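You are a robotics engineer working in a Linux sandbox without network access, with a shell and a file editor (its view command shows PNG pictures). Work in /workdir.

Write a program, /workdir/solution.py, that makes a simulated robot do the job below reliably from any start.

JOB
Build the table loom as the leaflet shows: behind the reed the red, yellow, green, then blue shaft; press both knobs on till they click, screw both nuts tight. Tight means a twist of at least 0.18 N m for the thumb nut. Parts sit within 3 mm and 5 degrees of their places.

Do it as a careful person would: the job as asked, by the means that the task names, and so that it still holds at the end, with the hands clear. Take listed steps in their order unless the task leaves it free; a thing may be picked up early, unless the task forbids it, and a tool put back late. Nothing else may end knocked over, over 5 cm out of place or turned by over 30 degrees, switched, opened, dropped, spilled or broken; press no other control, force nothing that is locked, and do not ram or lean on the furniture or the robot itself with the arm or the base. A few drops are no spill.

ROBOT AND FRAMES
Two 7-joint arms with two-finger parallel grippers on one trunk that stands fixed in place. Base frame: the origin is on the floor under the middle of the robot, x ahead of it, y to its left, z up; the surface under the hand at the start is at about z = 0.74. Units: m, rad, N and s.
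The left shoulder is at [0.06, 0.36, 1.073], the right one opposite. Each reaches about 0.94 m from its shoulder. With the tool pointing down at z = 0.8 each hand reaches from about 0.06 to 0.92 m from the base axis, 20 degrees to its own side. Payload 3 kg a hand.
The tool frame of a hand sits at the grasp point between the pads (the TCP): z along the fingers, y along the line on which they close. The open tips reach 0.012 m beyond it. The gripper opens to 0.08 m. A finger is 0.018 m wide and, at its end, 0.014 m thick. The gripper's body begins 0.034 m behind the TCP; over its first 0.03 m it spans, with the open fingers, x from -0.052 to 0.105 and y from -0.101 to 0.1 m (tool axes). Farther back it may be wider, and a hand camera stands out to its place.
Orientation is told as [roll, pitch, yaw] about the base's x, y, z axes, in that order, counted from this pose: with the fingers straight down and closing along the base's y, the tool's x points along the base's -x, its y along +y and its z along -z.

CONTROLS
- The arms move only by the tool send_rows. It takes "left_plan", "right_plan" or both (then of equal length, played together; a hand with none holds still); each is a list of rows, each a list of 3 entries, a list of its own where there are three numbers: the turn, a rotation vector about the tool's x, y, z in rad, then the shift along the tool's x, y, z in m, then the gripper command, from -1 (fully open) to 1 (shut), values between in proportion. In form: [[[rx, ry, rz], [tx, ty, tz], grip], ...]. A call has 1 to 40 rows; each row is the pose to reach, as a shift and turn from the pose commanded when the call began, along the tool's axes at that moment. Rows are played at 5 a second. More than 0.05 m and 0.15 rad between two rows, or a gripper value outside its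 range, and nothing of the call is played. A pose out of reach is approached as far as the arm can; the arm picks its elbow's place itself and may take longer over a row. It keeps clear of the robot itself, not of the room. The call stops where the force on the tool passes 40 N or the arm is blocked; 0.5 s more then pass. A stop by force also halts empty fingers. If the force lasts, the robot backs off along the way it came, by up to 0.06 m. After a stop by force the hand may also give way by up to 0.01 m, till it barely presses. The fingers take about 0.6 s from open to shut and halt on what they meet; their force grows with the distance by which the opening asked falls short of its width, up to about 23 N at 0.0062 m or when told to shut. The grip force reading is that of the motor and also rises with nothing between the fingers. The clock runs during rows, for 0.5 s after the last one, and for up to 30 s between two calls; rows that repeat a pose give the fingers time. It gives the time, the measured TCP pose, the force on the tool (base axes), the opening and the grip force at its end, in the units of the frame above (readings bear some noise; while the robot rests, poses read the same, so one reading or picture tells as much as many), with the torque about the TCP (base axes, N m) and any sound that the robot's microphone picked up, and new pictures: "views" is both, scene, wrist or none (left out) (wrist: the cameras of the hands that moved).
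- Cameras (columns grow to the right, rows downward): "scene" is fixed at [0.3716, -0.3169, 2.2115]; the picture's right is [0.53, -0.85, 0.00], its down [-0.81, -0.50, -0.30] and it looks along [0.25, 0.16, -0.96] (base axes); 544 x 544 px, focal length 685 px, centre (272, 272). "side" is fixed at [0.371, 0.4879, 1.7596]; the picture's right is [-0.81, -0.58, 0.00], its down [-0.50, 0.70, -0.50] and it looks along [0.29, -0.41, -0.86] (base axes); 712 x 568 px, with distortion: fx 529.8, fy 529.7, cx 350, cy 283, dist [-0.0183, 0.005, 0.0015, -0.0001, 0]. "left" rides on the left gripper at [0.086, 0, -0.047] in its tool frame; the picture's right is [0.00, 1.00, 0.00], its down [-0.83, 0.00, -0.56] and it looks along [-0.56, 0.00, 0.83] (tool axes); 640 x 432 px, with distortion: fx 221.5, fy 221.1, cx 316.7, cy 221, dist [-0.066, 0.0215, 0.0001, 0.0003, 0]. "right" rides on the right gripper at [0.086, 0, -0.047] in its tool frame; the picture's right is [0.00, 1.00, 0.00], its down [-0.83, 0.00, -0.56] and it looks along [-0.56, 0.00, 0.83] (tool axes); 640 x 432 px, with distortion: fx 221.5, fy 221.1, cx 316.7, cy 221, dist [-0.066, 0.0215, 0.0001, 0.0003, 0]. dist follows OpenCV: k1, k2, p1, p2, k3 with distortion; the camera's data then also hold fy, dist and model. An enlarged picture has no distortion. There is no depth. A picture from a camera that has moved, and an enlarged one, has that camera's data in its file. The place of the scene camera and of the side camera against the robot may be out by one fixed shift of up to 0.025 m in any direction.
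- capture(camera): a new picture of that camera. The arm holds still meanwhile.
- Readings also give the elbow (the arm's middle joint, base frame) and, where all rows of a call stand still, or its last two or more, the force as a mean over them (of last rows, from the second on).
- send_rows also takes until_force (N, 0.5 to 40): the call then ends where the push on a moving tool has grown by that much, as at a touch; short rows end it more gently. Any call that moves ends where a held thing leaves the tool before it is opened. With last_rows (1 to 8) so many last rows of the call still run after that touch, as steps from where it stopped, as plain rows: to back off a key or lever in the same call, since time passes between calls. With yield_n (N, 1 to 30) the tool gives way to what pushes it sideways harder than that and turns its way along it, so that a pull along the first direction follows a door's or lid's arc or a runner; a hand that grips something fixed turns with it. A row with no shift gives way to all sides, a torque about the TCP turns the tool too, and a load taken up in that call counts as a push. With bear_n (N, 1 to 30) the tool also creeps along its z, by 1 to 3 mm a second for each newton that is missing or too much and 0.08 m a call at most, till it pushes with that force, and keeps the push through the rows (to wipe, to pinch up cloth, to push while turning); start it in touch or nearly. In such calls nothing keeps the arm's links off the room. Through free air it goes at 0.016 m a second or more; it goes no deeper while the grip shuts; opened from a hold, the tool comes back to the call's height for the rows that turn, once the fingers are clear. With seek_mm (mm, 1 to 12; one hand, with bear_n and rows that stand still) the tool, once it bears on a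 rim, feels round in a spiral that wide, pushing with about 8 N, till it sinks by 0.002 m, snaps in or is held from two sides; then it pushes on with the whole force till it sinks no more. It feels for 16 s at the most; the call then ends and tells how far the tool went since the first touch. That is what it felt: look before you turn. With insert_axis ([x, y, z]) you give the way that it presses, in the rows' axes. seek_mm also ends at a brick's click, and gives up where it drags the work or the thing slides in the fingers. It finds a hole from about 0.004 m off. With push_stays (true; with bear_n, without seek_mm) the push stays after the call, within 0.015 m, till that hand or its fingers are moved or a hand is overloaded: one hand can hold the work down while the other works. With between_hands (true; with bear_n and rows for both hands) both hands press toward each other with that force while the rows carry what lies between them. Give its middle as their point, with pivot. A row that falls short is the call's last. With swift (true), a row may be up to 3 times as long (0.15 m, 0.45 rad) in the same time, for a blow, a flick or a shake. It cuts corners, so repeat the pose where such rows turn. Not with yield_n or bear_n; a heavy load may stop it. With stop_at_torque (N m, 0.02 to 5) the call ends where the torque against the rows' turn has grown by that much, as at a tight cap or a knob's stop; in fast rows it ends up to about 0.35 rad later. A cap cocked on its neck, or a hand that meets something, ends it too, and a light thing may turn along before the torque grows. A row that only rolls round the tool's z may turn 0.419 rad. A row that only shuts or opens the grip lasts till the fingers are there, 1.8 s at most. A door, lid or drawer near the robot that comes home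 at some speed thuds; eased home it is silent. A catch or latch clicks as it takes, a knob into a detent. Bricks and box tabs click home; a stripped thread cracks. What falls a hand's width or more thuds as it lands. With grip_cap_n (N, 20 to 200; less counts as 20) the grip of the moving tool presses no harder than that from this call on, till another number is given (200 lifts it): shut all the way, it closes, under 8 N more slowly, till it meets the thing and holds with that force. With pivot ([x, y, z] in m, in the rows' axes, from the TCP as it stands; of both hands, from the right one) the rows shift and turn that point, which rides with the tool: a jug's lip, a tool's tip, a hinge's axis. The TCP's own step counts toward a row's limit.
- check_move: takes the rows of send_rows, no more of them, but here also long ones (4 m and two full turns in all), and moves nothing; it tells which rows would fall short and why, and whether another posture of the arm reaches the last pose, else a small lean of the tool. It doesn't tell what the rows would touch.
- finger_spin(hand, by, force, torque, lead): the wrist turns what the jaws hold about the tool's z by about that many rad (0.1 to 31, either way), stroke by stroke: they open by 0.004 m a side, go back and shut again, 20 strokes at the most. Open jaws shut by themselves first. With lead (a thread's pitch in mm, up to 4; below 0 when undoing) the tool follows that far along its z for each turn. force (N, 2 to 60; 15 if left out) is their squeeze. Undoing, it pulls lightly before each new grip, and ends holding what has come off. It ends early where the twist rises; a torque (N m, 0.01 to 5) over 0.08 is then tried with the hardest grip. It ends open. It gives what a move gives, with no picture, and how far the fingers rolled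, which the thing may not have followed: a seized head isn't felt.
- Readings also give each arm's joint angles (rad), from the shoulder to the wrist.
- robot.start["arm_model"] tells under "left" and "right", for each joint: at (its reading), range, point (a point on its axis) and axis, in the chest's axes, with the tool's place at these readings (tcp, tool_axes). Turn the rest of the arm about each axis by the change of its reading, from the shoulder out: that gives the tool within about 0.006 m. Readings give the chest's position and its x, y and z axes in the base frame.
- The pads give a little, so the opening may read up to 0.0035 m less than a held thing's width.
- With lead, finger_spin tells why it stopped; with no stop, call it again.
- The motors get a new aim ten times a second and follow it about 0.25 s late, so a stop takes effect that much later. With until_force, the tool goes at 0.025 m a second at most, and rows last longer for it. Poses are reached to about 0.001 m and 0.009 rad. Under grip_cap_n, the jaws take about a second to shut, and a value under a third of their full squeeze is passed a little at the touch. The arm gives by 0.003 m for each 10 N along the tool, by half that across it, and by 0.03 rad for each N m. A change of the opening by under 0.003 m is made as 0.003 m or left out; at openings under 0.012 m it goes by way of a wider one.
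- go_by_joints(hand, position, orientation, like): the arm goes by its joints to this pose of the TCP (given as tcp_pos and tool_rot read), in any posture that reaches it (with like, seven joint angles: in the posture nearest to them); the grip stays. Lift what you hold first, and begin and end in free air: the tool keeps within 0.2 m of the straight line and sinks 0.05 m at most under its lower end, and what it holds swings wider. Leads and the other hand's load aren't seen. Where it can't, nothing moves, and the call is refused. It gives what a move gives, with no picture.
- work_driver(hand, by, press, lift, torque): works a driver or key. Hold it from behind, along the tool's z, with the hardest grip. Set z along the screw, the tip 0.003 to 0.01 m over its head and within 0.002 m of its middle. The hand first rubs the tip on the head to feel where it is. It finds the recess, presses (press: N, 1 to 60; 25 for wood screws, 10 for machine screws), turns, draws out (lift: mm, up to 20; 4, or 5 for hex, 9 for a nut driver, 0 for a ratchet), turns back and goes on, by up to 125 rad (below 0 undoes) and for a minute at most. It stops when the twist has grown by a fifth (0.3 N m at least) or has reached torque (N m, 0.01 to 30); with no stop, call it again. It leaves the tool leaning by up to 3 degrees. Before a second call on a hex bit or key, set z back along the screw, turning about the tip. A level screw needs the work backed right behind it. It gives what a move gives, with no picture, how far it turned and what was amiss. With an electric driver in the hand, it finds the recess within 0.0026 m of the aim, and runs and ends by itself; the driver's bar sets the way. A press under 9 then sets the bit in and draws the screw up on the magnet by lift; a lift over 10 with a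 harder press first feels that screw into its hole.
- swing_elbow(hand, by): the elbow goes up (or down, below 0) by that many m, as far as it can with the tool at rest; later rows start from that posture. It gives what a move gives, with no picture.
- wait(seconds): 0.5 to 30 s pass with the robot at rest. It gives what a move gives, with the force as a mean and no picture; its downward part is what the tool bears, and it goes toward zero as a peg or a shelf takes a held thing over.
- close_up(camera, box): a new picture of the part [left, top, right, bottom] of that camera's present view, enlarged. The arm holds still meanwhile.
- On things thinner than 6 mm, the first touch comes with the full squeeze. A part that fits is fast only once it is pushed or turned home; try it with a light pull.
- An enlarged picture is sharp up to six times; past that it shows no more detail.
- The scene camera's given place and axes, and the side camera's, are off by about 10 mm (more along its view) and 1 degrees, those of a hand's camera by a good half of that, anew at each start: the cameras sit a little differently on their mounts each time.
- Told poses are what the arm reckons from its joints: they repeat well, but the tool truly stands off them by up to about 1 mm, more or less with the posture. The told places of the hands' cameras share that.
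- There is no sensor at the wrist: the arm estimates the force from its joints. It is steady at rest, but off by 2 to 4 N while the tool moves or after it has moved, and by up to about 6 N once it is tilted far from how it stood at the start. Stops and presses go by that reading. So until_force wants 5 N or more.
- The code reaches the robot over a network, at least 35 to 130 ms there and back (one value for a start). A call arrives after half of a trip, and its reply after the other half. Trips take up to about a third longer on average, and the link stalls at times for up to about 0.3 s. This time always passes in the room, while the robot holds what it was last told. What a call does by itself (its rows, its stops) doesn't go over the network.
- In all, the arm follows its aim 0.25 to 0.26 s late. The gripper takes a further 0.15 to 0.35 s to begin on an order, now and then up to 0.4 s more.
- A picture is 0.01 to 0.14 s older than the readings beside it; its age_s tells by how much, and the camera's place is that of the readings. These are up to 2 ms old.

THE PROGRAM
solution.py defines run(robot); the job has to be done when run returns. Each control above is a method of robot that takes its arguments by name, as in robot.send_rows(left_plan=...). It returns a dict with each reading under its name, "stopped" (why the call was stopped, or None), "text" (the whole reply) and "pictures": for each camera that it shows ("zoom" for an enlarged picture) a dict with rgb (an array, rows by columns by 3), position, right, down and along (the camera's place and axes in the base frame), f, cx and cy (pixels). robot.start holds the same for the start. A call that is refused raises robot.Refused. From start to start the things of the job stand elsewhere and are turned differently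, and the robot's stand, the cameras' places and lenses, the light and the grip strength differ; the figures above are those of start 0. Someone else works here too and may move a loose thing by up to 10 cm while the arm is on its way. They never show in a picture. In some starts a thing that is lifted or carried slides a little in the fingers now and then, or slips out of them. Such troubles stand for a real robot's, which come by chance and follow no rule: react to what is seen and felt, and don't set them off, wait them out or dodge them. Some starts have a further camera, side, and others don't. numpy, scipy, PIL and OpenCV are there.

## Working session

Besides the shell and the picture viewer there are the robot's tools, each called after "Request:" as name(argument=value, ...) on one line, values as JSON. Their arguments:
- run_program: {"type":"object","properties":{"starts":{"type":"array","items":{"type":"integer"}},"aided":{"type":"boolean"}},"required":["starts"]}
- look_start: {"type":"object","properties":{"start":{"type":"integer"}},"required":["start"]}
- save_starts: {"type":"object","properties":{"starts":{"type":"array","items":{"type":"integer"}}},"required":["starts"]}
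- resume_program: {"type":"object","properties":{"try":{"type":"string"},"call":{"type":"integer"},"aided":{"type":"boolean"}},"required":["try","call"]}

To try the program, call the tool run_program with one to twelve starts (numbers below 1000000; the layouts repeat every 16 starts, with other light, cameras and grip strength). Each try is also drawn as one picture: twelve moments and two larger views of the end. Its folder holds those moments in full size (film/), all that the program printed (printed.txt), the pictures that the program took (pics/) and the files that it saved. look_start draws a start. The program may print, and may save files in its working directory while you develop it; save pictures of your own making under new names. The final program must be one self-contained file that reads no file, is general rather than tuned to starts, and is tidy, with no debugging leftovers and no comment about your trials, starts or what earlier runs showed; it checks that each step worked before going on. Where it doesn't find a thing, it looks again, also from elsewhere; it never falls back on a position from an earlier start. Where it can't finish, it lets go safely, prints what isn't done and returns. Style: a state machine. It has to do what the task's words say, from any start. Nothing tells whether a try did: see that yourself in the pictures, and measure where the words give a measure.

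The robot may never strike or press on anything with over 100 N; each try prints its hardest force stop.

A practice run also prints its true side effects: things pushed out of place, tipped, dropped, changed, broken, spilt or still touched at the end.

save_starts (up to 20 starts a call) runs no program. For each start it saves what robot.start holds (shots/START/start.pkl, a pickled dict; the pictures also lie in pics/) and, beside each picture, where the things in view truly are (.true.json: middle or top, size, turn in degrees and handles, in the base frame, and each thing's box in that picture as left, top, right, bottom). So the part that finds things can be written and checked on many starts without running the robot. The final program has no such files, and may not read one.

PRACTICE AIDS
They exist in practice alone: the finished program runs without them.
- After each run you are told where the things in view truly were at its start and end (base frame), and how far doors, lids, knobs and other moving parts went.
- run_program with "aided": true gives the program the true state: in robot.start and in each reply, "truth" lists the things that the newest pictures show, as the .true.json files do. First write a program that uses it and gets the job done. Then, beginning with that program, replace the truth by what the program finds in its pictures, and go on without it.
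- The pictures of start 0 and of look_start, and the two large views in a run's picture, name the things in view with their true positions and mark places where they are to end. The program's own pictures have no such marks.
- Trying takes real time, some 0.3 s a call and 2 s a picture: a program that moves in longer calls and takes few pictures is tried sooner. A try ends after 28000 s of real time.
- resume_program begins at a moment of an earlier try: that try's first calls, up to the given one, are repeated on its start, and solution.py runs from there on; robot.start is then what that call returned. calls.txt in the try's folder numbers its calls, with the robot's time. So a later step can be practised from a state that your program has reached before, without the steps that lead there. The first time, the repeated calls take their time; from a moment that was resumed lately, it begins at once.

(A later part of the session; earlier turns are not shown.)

```bash
cd /workdir && wc -l src/*.py && ls dev tools && cat src/55_trace.py
```

```text
    79 src/10_geom.py
   190 src/20_shape.py
    47 src/25_parts.py
   214 src/30_view.py
   239 src/35_find.py
   206 src/40_arm.py
   144 src/50_bench.py
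   135 src/55_trace.py
   345 src/60_plan.py
   289 src/70_hands.py
   444 src/90_machine.py
  2332 total
dev:
c1.py
c2.py
c3.py
c4.py
c5.py
c6.py
c7.py
c8.py
d0.py
d1.py
d2.py
d3.py
e1.py
e2.py
e3.py
e4.py
f1.py
f2.py
f3.py
f4.py
j1.py
j2.py
j3.py
l1.py
lib0.py
m1.py
m2.py
m3.py
m4.py
p1.py
p2.py
r1.py
s1.py
t.py
w1.py
w2.py
w3.py
wrap.py
x1.py
x2.py
x3.py
x4.py
x5.py
x_drop.py
x_heddle.py
x_level.py
x_slip.py
x_w.py

tools:
build.py
cam.py
dv.py
ed.py
lint.py
montage.py
off.py
rect.py
# ---------------------------------------------------------------- finding a part that lies anyhow

COARSE = 3
QUARTER_TURNS = [turn(*vector) for vector in Rotation.create_group("O").as_rotvec()]


class Skin:
    """Points on the box round a part, with their normals, the areas they stand for and whether they have its paint."""

    def __init__(self, kind, dice, count=130):
        shape, size = kind.shape, np.ptp(kind.shape.bounds, axis=0)
        faces = np.tile(size.prod() / size, 2)
        normals = np.vstack([np.eye(3), -np.eye(3)])[dice.choice(6, 4000, p=faces / faces.sum())]
        points = shape.middle + size * np.where(normals, normals / 2, dice.uniform(-0.5, 0.5, normals.shape))
        painted = MARKS.get(kind.form, shape).hides(shape.middle + 9 * UP, points, 0.002)
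        painted &= np.any([np.all((points > low - 0.004) & (points < high + 0.004), 1)
                           for low, high in MARKS.get(kind.form, shape).filled], 0)
        groups = [np.flatnonzero(painted == flag) for flag in (False, True)]
        chosen = np.concatenate([group[:count] for group in groups])
        self.points, self.normals, self.painted = points[chosen], normals[chosen], painted[chosen].astype(int)
        self.areas = np.array([len(group) / max(1, len(group[:count])) for group in groups])[self.painted]
        self.areas *= faces.sum() / len(points)


class Clues:
    """Where a view differs from what is known of the bench, and where it shows a lost part's paint instead."""

    def __init__(self, view, bench, lost):
        self.view, eye = view, view.pose[:3, 3]
        rgb = cv2.blur(view.rgb, (COARSE, COARSE))[::COARSE, ::COARSE]
        pixels = COARSE * np.moveaxis(np.indices(rgb.shape[:2])[::-1], 0, -1)
        self.rays = np.dstack([(pixels - view.centre) / view.focal, np.ones(rgb.shape[:2])]) @ view.pose[:3, :3].T
        scene = [(*bench.table, "table")] + [(*stand, "pine") for stand in bench.stands]
        plain = len(scene)
        scene += [(Solid(part.shape.bounds) if part.grasp.thin else part.shape, part.pose, part.kind.paint)
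                  for part in bench.parts if part is not lost] + [(*solid, "black") for solid in view.own]
        ends = eye + self.rays.reshape(-1, 3)
        depths = np.array([shape.depth(apply(inverse(pose), eye), apply(inverse(pose), ends)) for shape, pose, _ in scene])
        self.depth, nearest = depths.min(0).reshape(rgb.shape[:2]), depths.argmin(0).reshape(rgb.shape[:2])
        cell = (eye + self.rays * np.minimum(self.depth, 9)[..., None])[..., :2] - bench.bounds[0]
        known = (nearest > 0) | (view.sample(np.pad(bench.free, 1).astype(np.float32), cell[..., ::-1] / GRAIN + 1) > 0.5)
        like = {paint: np.minimum(4 * likeness(view, paint, rgb), 1) for paint in PAINTS}
        usual = np.take_along_axis(np.array([like[paint] for _, _, paint in scene]), nearest[None], 0)[0]
        self.maps = known * np.array([0.5 * (0.8 - usual) * (nearest < plain), like[lost.kind.paint] - usual])

    def score(self, skin, poses):
        """How much of the picture that speaks for the part each of the poses covers, less what speaks against it."""
        local = (inverse(self.view.pose) @ poses).astype(np.float32)
        turns = local[:, :3, :3].transpose(0, 2, 1)
        seen = skin.points.astype(np.float32) @ turns + local[:, None, :3, 3]
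        eyes = -(turns @ local[:, :3, 3:])[..., 0]
        facing = np.maximum(eyes @ skin.normals.T - np.sum(skin.points * skin.normals, 1), 0) / seen[..., 2] ** 3
        pixels = self.view.pixel(seen)
        column, row = np.moveaxis(np.clip(pixels, 0, self.view.size - COARSE) / COARSE + 0.5, -1, 0).astype(int)
        visible = self.view.shows(pixels) & (seen[..., 2] < self.depth[row, column] + 0.004)
        return (facing * visible * self.maps[skin.painted, row, column]) @ skin.areas

    def guesses(self, skin, shape, dice, count):
        """Poses in which the part might have come to rest, each with one point of it at a telling pixel."""
        point = dice.integers(len(skin.points), size=count)
        telling = np.maximum(self.maps.reshape(2, -1) - 0.2, 1e-9)
        pixel = np.choose(skin.painted[point], [dice.choice(len(chance), count, p=chance / chance.sum()) for chance in telling])
        roll = np.where(dice.random(count) < 0.6, dice.choice([-90, 0, 90], count), dice.uniform(-110, 110, count))
        poses = np.tile(np.eye(4), (count, 1, 1))
        poses[:, :3, :3] = Rotation.from_euler("xz", np.c_[roll, dice.uniform(0, 360, count)], degrees=True).as_matrix()
        offsets = np.einsum("nij,nj->ni", poses[:, :3, :3], skin.points[point])
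        support = TABLE_Z + np.minimum(0.025 * dice.exponential(size=count) ** 2, 0.2) * (dice.random(count) < 0.6)
        heights = support + offsets[:, 2] - (poses[:, 2, :3] @ shape.corners.T).min(1)
        eye, rays = self.view.pose[:3, 3], self.rays.reshape(-1, 3)[pixel]
        poses[:, :3, 3] = eye + rays * ((heights - eye[2]) / rays[:, 2])[:, None] - offsets
        return poses


def climb(score, shape, poses, dice, steps, fewest):
    """Improves poses by chance trials of the given sizes, and drops the poorest. Returns scores and poses, best first."""
    lever = np.maximum(np.roll(np.ptp(shape.bounds, axis=0), 1), np.roll(np.ptp(shape.bounds, axis=0), 2)) / 2
    scores = score(poses)
    for step in steps:
        best = np.argsort(-scores)[:max(fewest, min(400, int(0.85 * len(scores))))]
        scores, poses, tries = scores[best], poses[best], max(4, 600 // len(best))
        sixes = step * dice.normal(size=(len(best) * tries, 6)) * (dice.random((len(best) * tries, 6)) < 0.4)
        changes = np.tile(np.eye(4), (len(sixes), 1, 1))
        changes[:, :3, :3], changes[:, :3, 3] = Rotation.from_rotvec(sixes[:, 3:] / lever).as_matrix(), sixes[:, :3]
        trials = np.repeat(poses, tries, 0) @ shift(*shape.middle) @ changes @ shift(*-shape.middle)
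        trials[:, 2, 3] = np.maximum(trials[:, 2, 3], TABLE_Z - (trials[:, 2, :3] @ shape.corners.T).min(1))
        trials = np.concatenate([poses[:, None], trials.reshape(-1, tries, 4, 4)], 1)
        outcomes = np.c_[scores, score(trials[:, 1:].reshape(-1, 4, 4)).reshape(-1, tries)]
        scores, poses = outcomes.max(1), trials[np.arange(len(best)), outcomes.argmax(1)]
    order = np.argsort(-scores)
    return scores[order], poses[order]


def plainly(kind, pose):
    """Among the poses that are the same for a turned part, the one that is most nearly upright."""
    up = pose[2, :3]
    if kind.form == "roller":
        return pose @ turn(x=-np.arctan2(up[1], up[2]))
    return pose @ turn(z=-np.arctan2(up[0], up[1])) if kind.round else pose


def settle_anyhow(views, shape, pose, others, play):
    """Fits a solid that need not stand upright. Returns its pose and how well its edges agree."""
    level = upright(*apply(pose, shape.middle), yaw_of(pose))
    group = Group([(shape, inverse(level) @ pose)])
    length, width, height = np.abs(group.corners).max(0)
    spread = play * np.array([1, 1, 0.5, 0.5 / max(width, height), 0.5 / length, 0.9 / max(length, width)])
    fit, merit = settle(views, group, level, spread, others)
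    return fit @ inverse(level) @ pose, merit


def trace(views, bench, part, dice):
    """The likeliest pose of a lost part, in whatever attitude, and its merit from 0 to 1."""
    kind, shape, skin = part.kind, part.shape, Skin(part.kind, dice)
    clues = [Clues(view, bench, part) for view in views]

    def score(poses):
        return np.concatenate([sum(clue.score(skin, some) for clue in clues)
                               for some in np.array_split(poses, 1 + len(poses) // 1000)])

    poses = np.vstack([clue.guesses(skin, shape, dice, 24000 // len(clues)) for clue in clues])
    scores, poses = climb(score, shape, poses, dice, np.geomspace(0.015, 0.002, 30), 10)
    turned = poses[0] @ shift(*shape.middle) @ QUARTER_TURNS @ shift(*-shape.middle)
    scores, poses = climb(score, shape, np.vstack([turned, poses]), dice, np.geomspace(0.005, 0.001, 12), 34)
    fits, tried = [], []
    for value, pose in zip(scores, poses):
        pose = plainly(kind, pose)
        axes = pose[:3, 2:3] if kind.round else pose[:3, [0, 2] if kind.flips else [2]]
        axes = np.r_[axes.ravel(), 30 * apply(pose, shape.middle)]
        if value > 0.7 * scores[0] > 0 and len(tried) < 8 and all(np.linalg.norm(axes - known) > 0.4 for known in tried):
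            tried.append(axes)
            for play in (0.004, 0.002):
                pose, _ = settle_anyhow(views, shape, pose, bench.solids(part), play)
            agreed = np.mean([settle_anyhow([view], shape, pose, bench.solids(part), 0.001)[1] for view in views])
            fits.append((agreed, value / scores[0], score(pose[None])[0] / scores[0], plainly(kind, pose)))
    return fits, clues
```

```bash
cd /workdir && cat dev/d3.py && cat dev/wrap.py && cat tools/build.py tools/ed.py tools/off.py
```

```text
import sys;sys.path.insert(0,'/workdir/tools')
from off import *
CASES='046_start1013:789 046_start1012:1264 046_start1011:498 041:04 041:08 041:11 041:16 041:07 041:00 041:02 041:03 041:05 041:12 041:13 041:14 041:18 043_start1006:307 043_start1006:833 044_start1009:176 044_start1009:1855 044_start1009:2245 045_start1010:573 046_start1010:828 046_start1011:065 046_start1012:371'.split()
def case(f):
    name,idx,last,views,bench,T=loads(open(glob.glob('/workdir/runs/'+f.split(':')[0]+'*/drop_%s.pkl'%f.split(':')[1])[0],'rb').read(),None)
    for v in views:
        if not hasattr(v,'own') or not isinstance(v.own,list): v.own=[]
        v.load=[]
    bench.table=(Shape([bench.table[0].bounds]),np.eye(4))
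    part=bench.parts[idx];part.pose=last
    return part,views,bench
def told(shape,p): return '%s yaw %4.0f up %s'%(' '.join('%.3f'%x for x in apply(p,shape.middle)),yaw_of(p)/DEG,' '.join('%5.2f'%x for x in p[2,:3]))
if __name__=='__main__':
  for f in sys.argv[1:] or CASES:
    part,views,bench=case(f);t=time.time()
    fits,clues=trace(views,bench,part,np.random.default_rng(1))
    print(f,part.name,'%.0fs'%(time.time()-t))
    for a,v,v2,p in fits: print('    %.2f %.2f %.2f'%(a,v,v2),told(part.shape,p))
    if fits:
        os.chdir('/workdir/tmp') if (os:=__import__('os')) else 0
        overlay(views,[(part.shape,max(fits,key=lambda f:f[0]+f[2])[3])],'t_'+f.replace(':','_'))
    Image.fromarray((np.vstack([np.hstack([c.maps[k] for c in clues]) for k in (0,1)])*127+128).astype(np.uint8)).save('/workdir/tmp/m_'+f.replace(':','_')+'.png')
import pickle,base64,io,sys,time,traceback,types
from PIL import Image
np.set_printoptions(precision=1,suppress=True,linewidth=200)
class Proxy:
    def __init__(s,robot): s.r=robot;s.calls=0;s.start=robot.start;s.Refused=robot.Refused;s.t=0;s.last=None
    def __getattr__(s,n):
        f=getattr(s.r,n)
        def g(**k):
            s.calls+=1;r=f(**k);s.t=r.get('t',s.t);s.last=r
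            if n!='check_move':
                odd=[l for l in r['text'].split(chr(10)) if l and not l.startswith(('t:','left','right','chest','zoom','stopped'))]
                odd=[l for l in odd if not l.startswith(('fingers rolled','strokes','stops so far'))]
                if r.get('stopped') and 'as much as was asked' not in r['stopped']: odd.append(r['stopped'])
                if odd and n!='close_up': print('   TEXT',n,odd)
            return r
        return g
class Pk(pickle.Pickler):
    def persistent_id(s,o):
        if isinstance(o,Proxy): return 'robot'
        if isinstance(o,type) and o.__name__ in globals() and globals()[o.__name__] is o and o.__module__==Builder.__module__: return 'c:'+o.__name__
        if isinstance(o,Grasp): return 's:GRASPS:'+[n for n in GRASPS if GRASPS[n] is o][0]
        if isinstance(o,Kind): return 'k:'+[n for n in KINDS if KINDS[n] is o][0]
        if isinstance(o,Shape):
            for d in ('SHAPES','STANDS'):
                for n,v in globals()[d].items():
                    if v is o: return 's:%s:%s'%(d,n)
class Un(pickle.Unpickler):
    def persistent_load(s,p):
        if p=='robot': return s.robot
        p=p.split(':')
        return globals()[p[1]] if p[0]=='c' else KINDS[p[1]] if p[0]=='k' else globals()[p[1]][p[2]]
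def dumps(o):
    import zlib;b=io.BytesIO();Pk(b).dump(o);return zlib.compress(b.getvalue())
def loads(b,robot):
    import zlib;u=Un(io.BytesIO(zlib.decompress(b)));u.robot=robot;return u.load()
def six(p): return untwist(p)*1e3
def overlay(views,solids,name):
    tiles=[]
    for v in views:
        img=np.ascontiguousarray(v.rgb.astype(np.uint8))
        for k,(shape,pose) in enumerate(solids):
            if v.load and v.load[0][0] is shape and apart(v.load[0][1],pose)[0]<.005: v=copy.copy(v);v.load=[]
            S=Sight(v,shape,pose,0.002,solids[:k]+solids[k+1:]);L=inverse(v.pose)@pose
            if not S.count: continue
            S.choose(L,0.0003)
            for p,o in zip(v.pixel(apply(L,S.points)),S.agreement(L)): cv2.circle(img,tuple(int(round(a*16)) for a in p),10,(0,255,0) if o else (255,0,0),-1,shift=4)
        tiles.append(cv2.resize(img,(640,432)) if img.shape[:2]!=(432,640) else img)
    while len(tiles)>3 and len(tiles)%3: tiles.append(tiles[0]*0)
    Image.fromarray(np.vstack([np.hstack(tiles[k:k+3]) for k in range(0,len(tiles),3)])).save('ov_%s.jpg'%name,quality=90)
def note(tag,*a):
    a=list(a);out=[]
    if len(a)>=2 and isinstance(a[-2],list) and a[-2] and isinstance(a[-2][0],View):
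        overlay(a[-2],a[-1],'%03d_%s'%(P.calls,tag));a=a[:-2]
    for x in a:
        if isinstance(x,np.ndarray) and x.shape==(4,4): x=six(x)
        out.append('%.2f'%x if isinstance(x,float) else str(x))
    print('  ',tag,*out)
class Stop(BaseException): pass
_print=print
def print(*a,**k):
    with open('log.txt','a') as f: _print(*a,file=f)
    if not CONF.get('quiet') or not str(a[0]).startswith(('  ','[')): _print(*a)
def run(robot):
    global P
    P=Proxy(robot);T0=time.time();n=0;state='survey'
    if CONF['blob']:
        b,state,n,P.calls=loads(base64.b64decode(CONF['blob']),P);state=CONF['state'] or state
        fresh={s.name:s for step in leaflet() for s in step}
        for step in b.steps:
            for s in step:
                for k,v in fresh[s.name].__dict__.items():
                    if k!='part' and (k in('pose','depth','drop') or not hasattr(s,k)): setattr(s,k,v)
    else: b=Builder(P)
    seen={};count=[n];stop=(CONF['stop'] or '').split(':')
    def hook(name):
        f=getattr(Builder,name)
        def g(self):
            seen[name]=seen.get(name,0)+1;count[0]+=1
            open('ck_%03d_%s_call%d.pkl'%(count[0],name,P.calls),'wb').write(dumps((self,name,count[0]-1,P.calls)))
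            if name==stop[0] and seen[name]>=int((stop+['1'])[1]): print('STOP at',count[0],name,'call',P.calls);raise Stop
            m=self.move
            print('[%d] %s c%d t%.0f'%(count[0],name,P.calls,P.t),(m.seat.name if m.seat else 'park '+m.part.name)+' '+m.arm.name[0] if m and name=='sight' else '')
            return f(self)
        setattr(Builder,name,g)
    for name in 'survey search choose sight take draw carry park aim insert screw tighten brace align press release check recheck inspect recover give_up'.split():
        if not hasattr(Builder,name): setattr(Builder,name,lambda s:'done')
        hook(name)
    try: b.run(state)
    except Stop: pass
    open('log_end.txt','w').write('real %.0f cpu %.0f'%(time.time()-T0,time.process_time()))
"""build.py [final] | [dev] [resume=RUNDIR:N] [stop=STATE[:count]] [x=dev/file.py] [state=NAME] [pics]"""
import sys,glob,base64,pickle,os
os.chdir('/workdir')
src=''.join(open(f).read() for f in sorted(glob.glob('src/*.py')))
args=dict((a.split('=',1)+[''])[:2] for a in sys.argv[1:])
if 'final' in args:
    import re;src=re.sub(r'(?m)^ *note\(.*\n','',src)
    open('solution.py','w').write(src.rstrip()+'\n');sys.exit()
conf=dict(stop=args.get('stop'),state=args.get('state'),quiet='loud' not in args,blob=None)
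if 'resume' in args:
    d,n=args['resume'].split(':');d=glob.glob(f'runs/{d}*')[0]
    f=glob.glob(f'{d}/ck_{int(n):03d}_*.pkl')[0];conf['blob']=base64.b64encode(open(f,'rb').read()).decode()
    print('resume',os.path.basename(d),os.path.basename(f))
src+='\n\nCONF=%r\n'%conf+open('dev/wrap.py').read()
if 'x' in args: src+='\n'+open(args['x']).read()
open('solution.py','w').write(src)
def sub(path, old, new, count=1):
    path='/workdir/src/'+path if '/' not in path else path
    s=open(path).read()
    assert s.count(old)>=1, (path, old)
    open(path,'w').write(s.replace(old,new,count))
def cut(path, a, b, new):
    """replace from marker a up to (not including) marker b"""
    path='/workdir/src/'+path if '/' not in path else path
    s=open(path).read()
    i=s.index(a); j=s.index(b,i+1) if b else len(s)
    open(path,'w').write(s[:i]+new+s[j:])
"""from off import *: the program's names plus wrap helpers, offline"""
import sys;sys.path.insert(0,'/workdir/tools')
from dv import source,montage,survey,truth,SETS
CONF=dict(blob=None,stop=None,state=None)
exec(source()+open('/workdir/dev/wrap.py').read())
import glob
def ck(run,n): return loads(open(glob.glob(f'/workdir/runs/{run}*/ck_{n:03d}_*')[0],'rb').read(),None)[0]
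import builtins
print=builtins.print
```

```bash
cd /workdir && cat src/10_geom.py src/20_shape.py src/25_parts.py
```

```text
import copy
import itertools

import cv2
import numpy as np
from scipy.spatial.transform import Rotation

MM = 0.001
DEG = np.pi / 180
UP = np.array([0.0, 0.0, 1.0])
HANDS = ("left", "right")


# ---------------------------------------------------------------- rigid motions

def shift(x=0.0, y=0.0, z=0.0):
    pose = np.eye(4)
    pose[:3, 3] = x, y, z
    return pose


def turn(x=0.0, y=0.0, z=0.0):
    pose = np.eye(4)
    pose[:3, :3] = cv2.Rodrigues(np.array([x, y, z], float))[0]
    return pose


def twist(six):
    """The pose that shifts by the first three numbers and turns by the last three."""
    pose = turn(*six[3:])
    pose[:3, 3] = six[:3]
    return pose


def untwist(pose):
    return np.r_[pose[:3, 3], Rotation.from_matrix(pose[:3, :3]).as_rotvec()]


def inverse(pose):
    return np.linalg.inv(pose)


def apply(pose, points):
    return points @ pose[:3, :3].T + pose[:3, 3]


def upright(x, y, z, yaw):
    return shift(x, y, z) @ turn(z=yaw)


def yaw_of(pose):
    return np.arctan2(pose[1, 0], pose[0, 0])


def wrap(angle, period=2 * np.pi):
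    return (angle + period / 2) % period - period / 2


def unit(vectors):
    return vectors / (np.linalg.norm(vectors, axis=-1, keepdims=True) + 1e-12)


def apart(a, b):
    """Distance and angle between two poses."""
    six = untwist(inverse(a) @ b)
    return np.linalg.norm(six[:3]), np.linalg.norm(six[3:])


def around(point, half):
    """The corners of a cube about a point."""
    return np.array(list(itertools.product((-half, half), repeat=3))) + point


def blend(a, b, share):
    pose = a @ turn(*untwist(inverse(a) @ b)[3:] * share)
    pose[:3, 3] = a[:3, 3] + (b[:3, 3] - a[:3, 3]) * share
    return pose


# ---------------------------------------------------------------- solids

def block(x, y, z):
    """A box from three spans in mm; a single number is a width about zero."""
    spans = [(-s / 2, s / 2) if np.isscalar(s) else sorted(s) for s in (x, y, z)]
    return np.array(spans, float).T * MM


def rod(axis, span, diameter, at=(0, 0, 0)):
    """A cylinder along a local axis, in mm."""
    return axis, np.array(sorted(span)) * MM, diameter / 2 * MM, np.array(at, float) * MM


def along_edge(a, b):
    length = np.linalg.norm(b - a) / MM
    count = max(3, int(3.2 * np.sqrt(length)))
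    inset = min(0.25, 1.0 / length)
    share = np.linspace(inset, 1 - inset, count)[:, None]
    return a + share * (b - a), np.tile(unit(b - a), (count, 1))


def round_rim(axis, level, radius, at):
    angle = np.linspace(0, 2 * np.pi, int(12 * np.sqrt(radius / MM)), endpoint=False)[:, None]
    u, v, w = np.roll(np.eye(3), -axis - 1, axis=0)
    out = np.cos(angle) * u + np.sin(angle) * v
    return at + level * w + radius * out, np.cross(w, out)


class Solid:
    """Boxes and rods that take up room and cover what is behind them."""

    def __init__(self, boxes, rods=()):
        self.boxes, self.rods = np.reshape(boxes, (-1, 2, 3)), list(rods)
        filled = list(self.boxes)
        for axis, span, radius, at in self.rods:
            filled.append(np.array([at - radius, at + radius]))
            filled[-1][:, axis] = span
        self.filled = np.array(filled)

    def depth(self, eye, points, swell=-0.00015):
        """At what share of the way from eye to each point this solid is met, if at all; all in its own frame."""
        ray = points - eye
        ray = np.where(np.abs(ray) < 1e-9, 1e-9, ray)
        low = (self.boxes[:, None, 0] - swell - eye) / ray
        high = (self.boxes[:, None, 1] + swell - eye) / ray
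        enter, leave = np.minimum(low, high).max(-1), np.maximum(low, high).min(-1)
        met = np.where((enter < leave) & (leave > 0), enter, np.inf).min(0, initial=np.inf)
        for axis, span, radius, at in self.rods:
            across = 1 - np.eye(3)[axis]
            a, b = (ray ** 2) @ across, ray @ ((eye - at) * across)
            square = b ** 2 - a * ((eye - at) ** 2 @ across - (radius + swell) ** 2)
            root = np.sqrt(np.maximum(square, 0))
            ends = (span[:, None] + [[-swell], [swell]] - eye[axis]) / ray[:, axis]
            enter = np.maximum((-b - root) / a, ends.min(0))
            leave = np.minimum((-b + root) / a, ends.max(0))
            met = np.minimum(met, np.where((square > 0) & (enter < leave) & (leave > 0), enter, np.inf))
        return met

    def hides(self, eye, points, swell=-0.00015):
        """Which points lie behind or in this solid, seen from eye."""
        return self.depth(eye, points, swell) < 1


class Shape(Solid):
    """Blocks less cuts, plus rods. Holes and printed patches add only edges; a plain solid shows only its contour."""

    def __init__(self, blocks=(), cuts=(), rods=(), holes=(), patches=(), plain=False):
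        edges = []
        super().__init__(self._carve(blocks, cuts, edges) if len(blocks) else [], rods)
        for axis, span, radius, at in list(rods) + list(holes):
            edges += [round_rim(axis, level, radius, at) for level in span]
        for low, high in patches:
            corners = [np.where(pick, high, low) for pick in ((0, 0, 0), (1, 0, 0), (1, 1, 0), (0, 1, 0))]
            edges += [along_edge(corners[k - 1], corners[k]) for k in range(4)]
        self.points = np.vstack([e[0] for e in edges])
        self.tangents = np.vstack([e[1] for e in edges])
        self.plain = plain
        self.bounds = np.array([self.filled[:, 0].min(0), self.filled[:, 1].max(0)])
        self.corners = np.array(list(itertools.product(*self.bounds.T)))
        self.middle = self.bounds.mean(0)

    @staticmethod
    def _carve(blocks, cuts, edges):
        """Returns boxes that fill the blocks less the cuts, and adds their creases to edges."""
        ticks = [np.unique(np.round([b[:, k] for b in list(blocks) + list(cuts)], 7)) for k in range(3)]
        middles = np.stack(np.meshgrid(*[(t[1:] + t[:-1]) / 2 for t in ticks], indexing="ij"), -1)

        def inside(boxes):
            found = np.zeros(middles.shape[:3], bool)
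            for low, high in boxes:
                found |= np.all((middles > low) & (middles < high), -1)
            return found

        solid = inside(blocks) & ~inside(cuts)
        padded = np.pad(solid, 1).astype(int)
        for axis in range(3):
            order = np.roll([0, 1, 2], -axis)
            cells = padded.transpose(order)
            crease = (cells[:, 1:, 1:] + cells[:, :-1, 1:] + cells[:, 1:, :-1] + cells[:, :-1, :-1]) % 2
            for j, k in np.argwhere(crease.any(0)):
                for run in np.flatnonzero(np.diff(crease[:, j, k])).reshape(-1, 2):
                    ends = np.zeros((2, 3))
                    ends[:, order] = [[ticks[order[0]][i], ticks[order[1]][j], ticks[order[2]][k]] for i in run]
                    edges.append(along_edge(*ends))
        boxes, rest = [], solid.copy()
        while rest.any():
            low = np.argwhere(rest)[0]
            high = low + 1
            for axis in range(3):
                while high[axis] < solid.shape[axis]:
                    wider = high + np.eye(3, dtype=int)[axis]
                    if not solid[tuple(map(slice, low, wider))].all():
                        break
                    high = wider
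            rest[tuple(map(slice, low, high))] = False
            boxes.append([[ticks[k][end[k]] for k in range(3)] for end in (low, high)])
        return boxes

    def outline(self, eye):
        """Points and tangents of all edges, with the flanks of the rods as seen from eye."""
        points, tangents = [self.points], [self.tangents]
        for axis, span, radius, at in self.rods:
            w = np.eye(3)[axis]
            to_eye = (eye - at) * (1 - w)
            near = min(radius / (np.linalg.norm(to_eye) + 1e-9), 1.0)
            for side in (-1, 1):
                out = near * unit(to_eye) + side * np.sqrt(1 - near ** 2) * np.cross(w, unit(to_eye))
                flank = along_edge(*(at + radius * out + level * w for level in span))
                points.append(flank[0])
                tangents.append(flank[1])
        points, tangents = np.vstack(points), np.vstack(tangents)
        if self.plain:
            aside = 0.0004 * unit(np.cross(tangents, points - eye))
            inner = np.all([self.hides(eye, 3 * (points + side * aside) - 2 * eye) for side in (-1, 1)], 0)
            return points[~inner], tangents[~inner]
        return points, tangents


class Group:
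    """Several shapes, each at a place in a common frame, that are fitted to a picture as one."""

    def __init__(self, members):
        self.members = members
        self.corners = np.vstack([apply(place, shape.corners) for shape, place in members])

    def outline(self, eye):
        edges = [(place, *shape.outline(apply(inverse(place), eye))) for shape, place in self.members]
        return (np.vstack([apply(place, points) for place, points, _ in edges]),
                np.vstack([tangents @ place[:3, :3].T for place, _, tangents in edges]))

    def hides(self, eye, points):
        backs = [(shape, inverse(place)) for shape, place in self.members]
        return np.any([shape.hides(apply(back, eye), apply(back, points)) for shape, back in backs], 0)


def screened(eye, points, solids):
    """Which points lie behind any of the placed solids, or next to their outlines, seen from eye."""
    hidden = np.zeros(len(points), bool)
    for shape, pose in solids:
        back = inverse(pose)
        hidden |= shape.hides(apply(back, eye), apply(back, points), 0.0007)
    return hidden


class Room:
    """The boxes of a number of placed solids, for asking how near something comes to them."""

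    def __init__(self, solids):
        self.middles = np.vstack([apply(pose, shape.filled.mean(1)) for shape, pose in solids])
        self.axes = np.vstack([np.tile(pose[:3, :3].T, (len(shape.filled), 1, 1)) for shape, pose in solids])
        self.halves = np.vstack([(shape.filled[:, 1] - shape.filled[:, 0]) / 2 for shape, _ in solids])

    def gap(self, boxes, pose, most=0.04):
        """The least distance of boxes at pose from the solids, as far as a parting plane shows it."""
        middles, halves, own = apply(pose, boxes.mean(1)), (boxes[:, 1] - boxes[:, 0]) / 2, pose[:3, :3].T
        between = self.middles[:, None] - middles
        rough = np.abs(between @ own.T) - halves - np.einsum("mj,mjk->mk", self.halves, np.abs(self.axes @ own.T))[:, None]
        solid, box = np.nonzero(rough.max(2) < most)
        if not len(solid):
            return most
        axes = self.axes[solid]
        crossed = unit(np.cross(axes[:, :, None], own).reshape(-1, 9, 3))
        normals = np.concatenate([axes, crossed], 1)
        gaps = (np.abs(np.einsum("nad,nd->na", normals, between[solid, box]))
                - np.einsum("naj,nj->na", np.abs(normals @ axes.transpose(0, 2, 1)), self.halves[solid])
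                - np.einsum("naj,nj->na", np.abs(normals @ own.T), halves[box]))
        gaps[np.abs(normals).sum(2) < 0.5] = -1
        return min(most, np.maximum(gaps.max(1), rough[solid, box].max(1)).min())


# ---------------------------------------------------------------- the parts of the loom
# Each part has its origin under its middle, its length along x and its thickness along y.
# The base has x to the weaver's right and y to the back.

def pair(make):
    return [make(-1), make(1)]


def about(middle, width):
    return middle - width / 2, middle + width / 2


SHAPES = {
    "base": Shape(
        [block(270, 324, (0, 26))],
        pair(lambda s: block(about(113 * s, 16.8), 300.8, (10, 26)))
        + pair(lambda s: block(about(87 * s, 22.8), about(14, 106.8), (10, 26)))
        + [block(170.8, about(-58, 8.8), (10, 26))],
        patches=[block(90.4, about(-143, 26.4), (26, 26))]),
    "side": Shape(
        [block(300, 16, (0, 100))],
        pair(lambda s: block(about(92 * s, 11.2), 16, (64, 100)))
        + pair(lambda s: block(about(132 * s, 17), 16, (90, 100)))),
    "beam": Shape([block(268, 16, (0, 26))], pair(lambda s: block(about(113 * s, 17), 16, (0, 6)))),
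    "post": Shape(
        [block(106, 22, (0, 166))],
        [block(about(x, 7), (3.5, 11), (52, 166)) for x in (-36, -12, 12, 36)],
        [rod(2, (166, 194), 6, (0, -4, 0))]),
    "top": Shape([block(212, 44, (0, 16))], holes=pair(lambda s: rod(2, (0, 16), 7, (91 * s, 0, 0)))),
    "cap": Shape([block(190, 22, (0, 24))], [block(170.8, 8.8, (0, 10))]),
    "shaft": Shape([block(166, 6, (0, 105))], [block(141, 6, (11, 90))]),
    "reed": Shape([block(170, 8, (0, 135))], [block(147.5, 8, (70, 119))]),
    "roller": Shape(rods=[rod(0, (-123, 141.5), 10), rod(0, (-103, 103), 26), rod(0, (-70, 70), 31)]),
    "knob": Shape(rods=[rod(2, (0, 8), 21.5), rod(2, (8.3, 20), 33), rod(2, (20, 22.2), 28)], plain=True),
    "nut": Shape(rods=[rod(2, (0, 6.6), 13.6), rod(2, (6.6, 14.5), 24.5), rod(2, (14.5, 16), 23.3)],
                 holes=[rod(2, (0, 16), 6.45)]),
}
# The fixed stand under a part as it is delivered, and the coloured piece of a part.
RACK = Shape([block(186, 50, (-5, 15))], [block(171, 9, (0, 15))])
CRADLE = Shape(pair(lambda s: block(about(112.5 * s, 12), 74, (-21, 7)))
               + pair(lambda s: block(213, about(37 * s, 16), (-21, -13))))
STANDS = {"shaft": RACK, "reed": RACK, "roller": CRADLE}
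STUB = Shape(rods=[rod(2, (-2, 18.5), 10)])
MARKS = {"shaft": Shape([block(166, 6, (90, 105))], plain=True),
         "roller": Shape(rods=[rod(0, (-70, 70), 31)], plain=True)}
```

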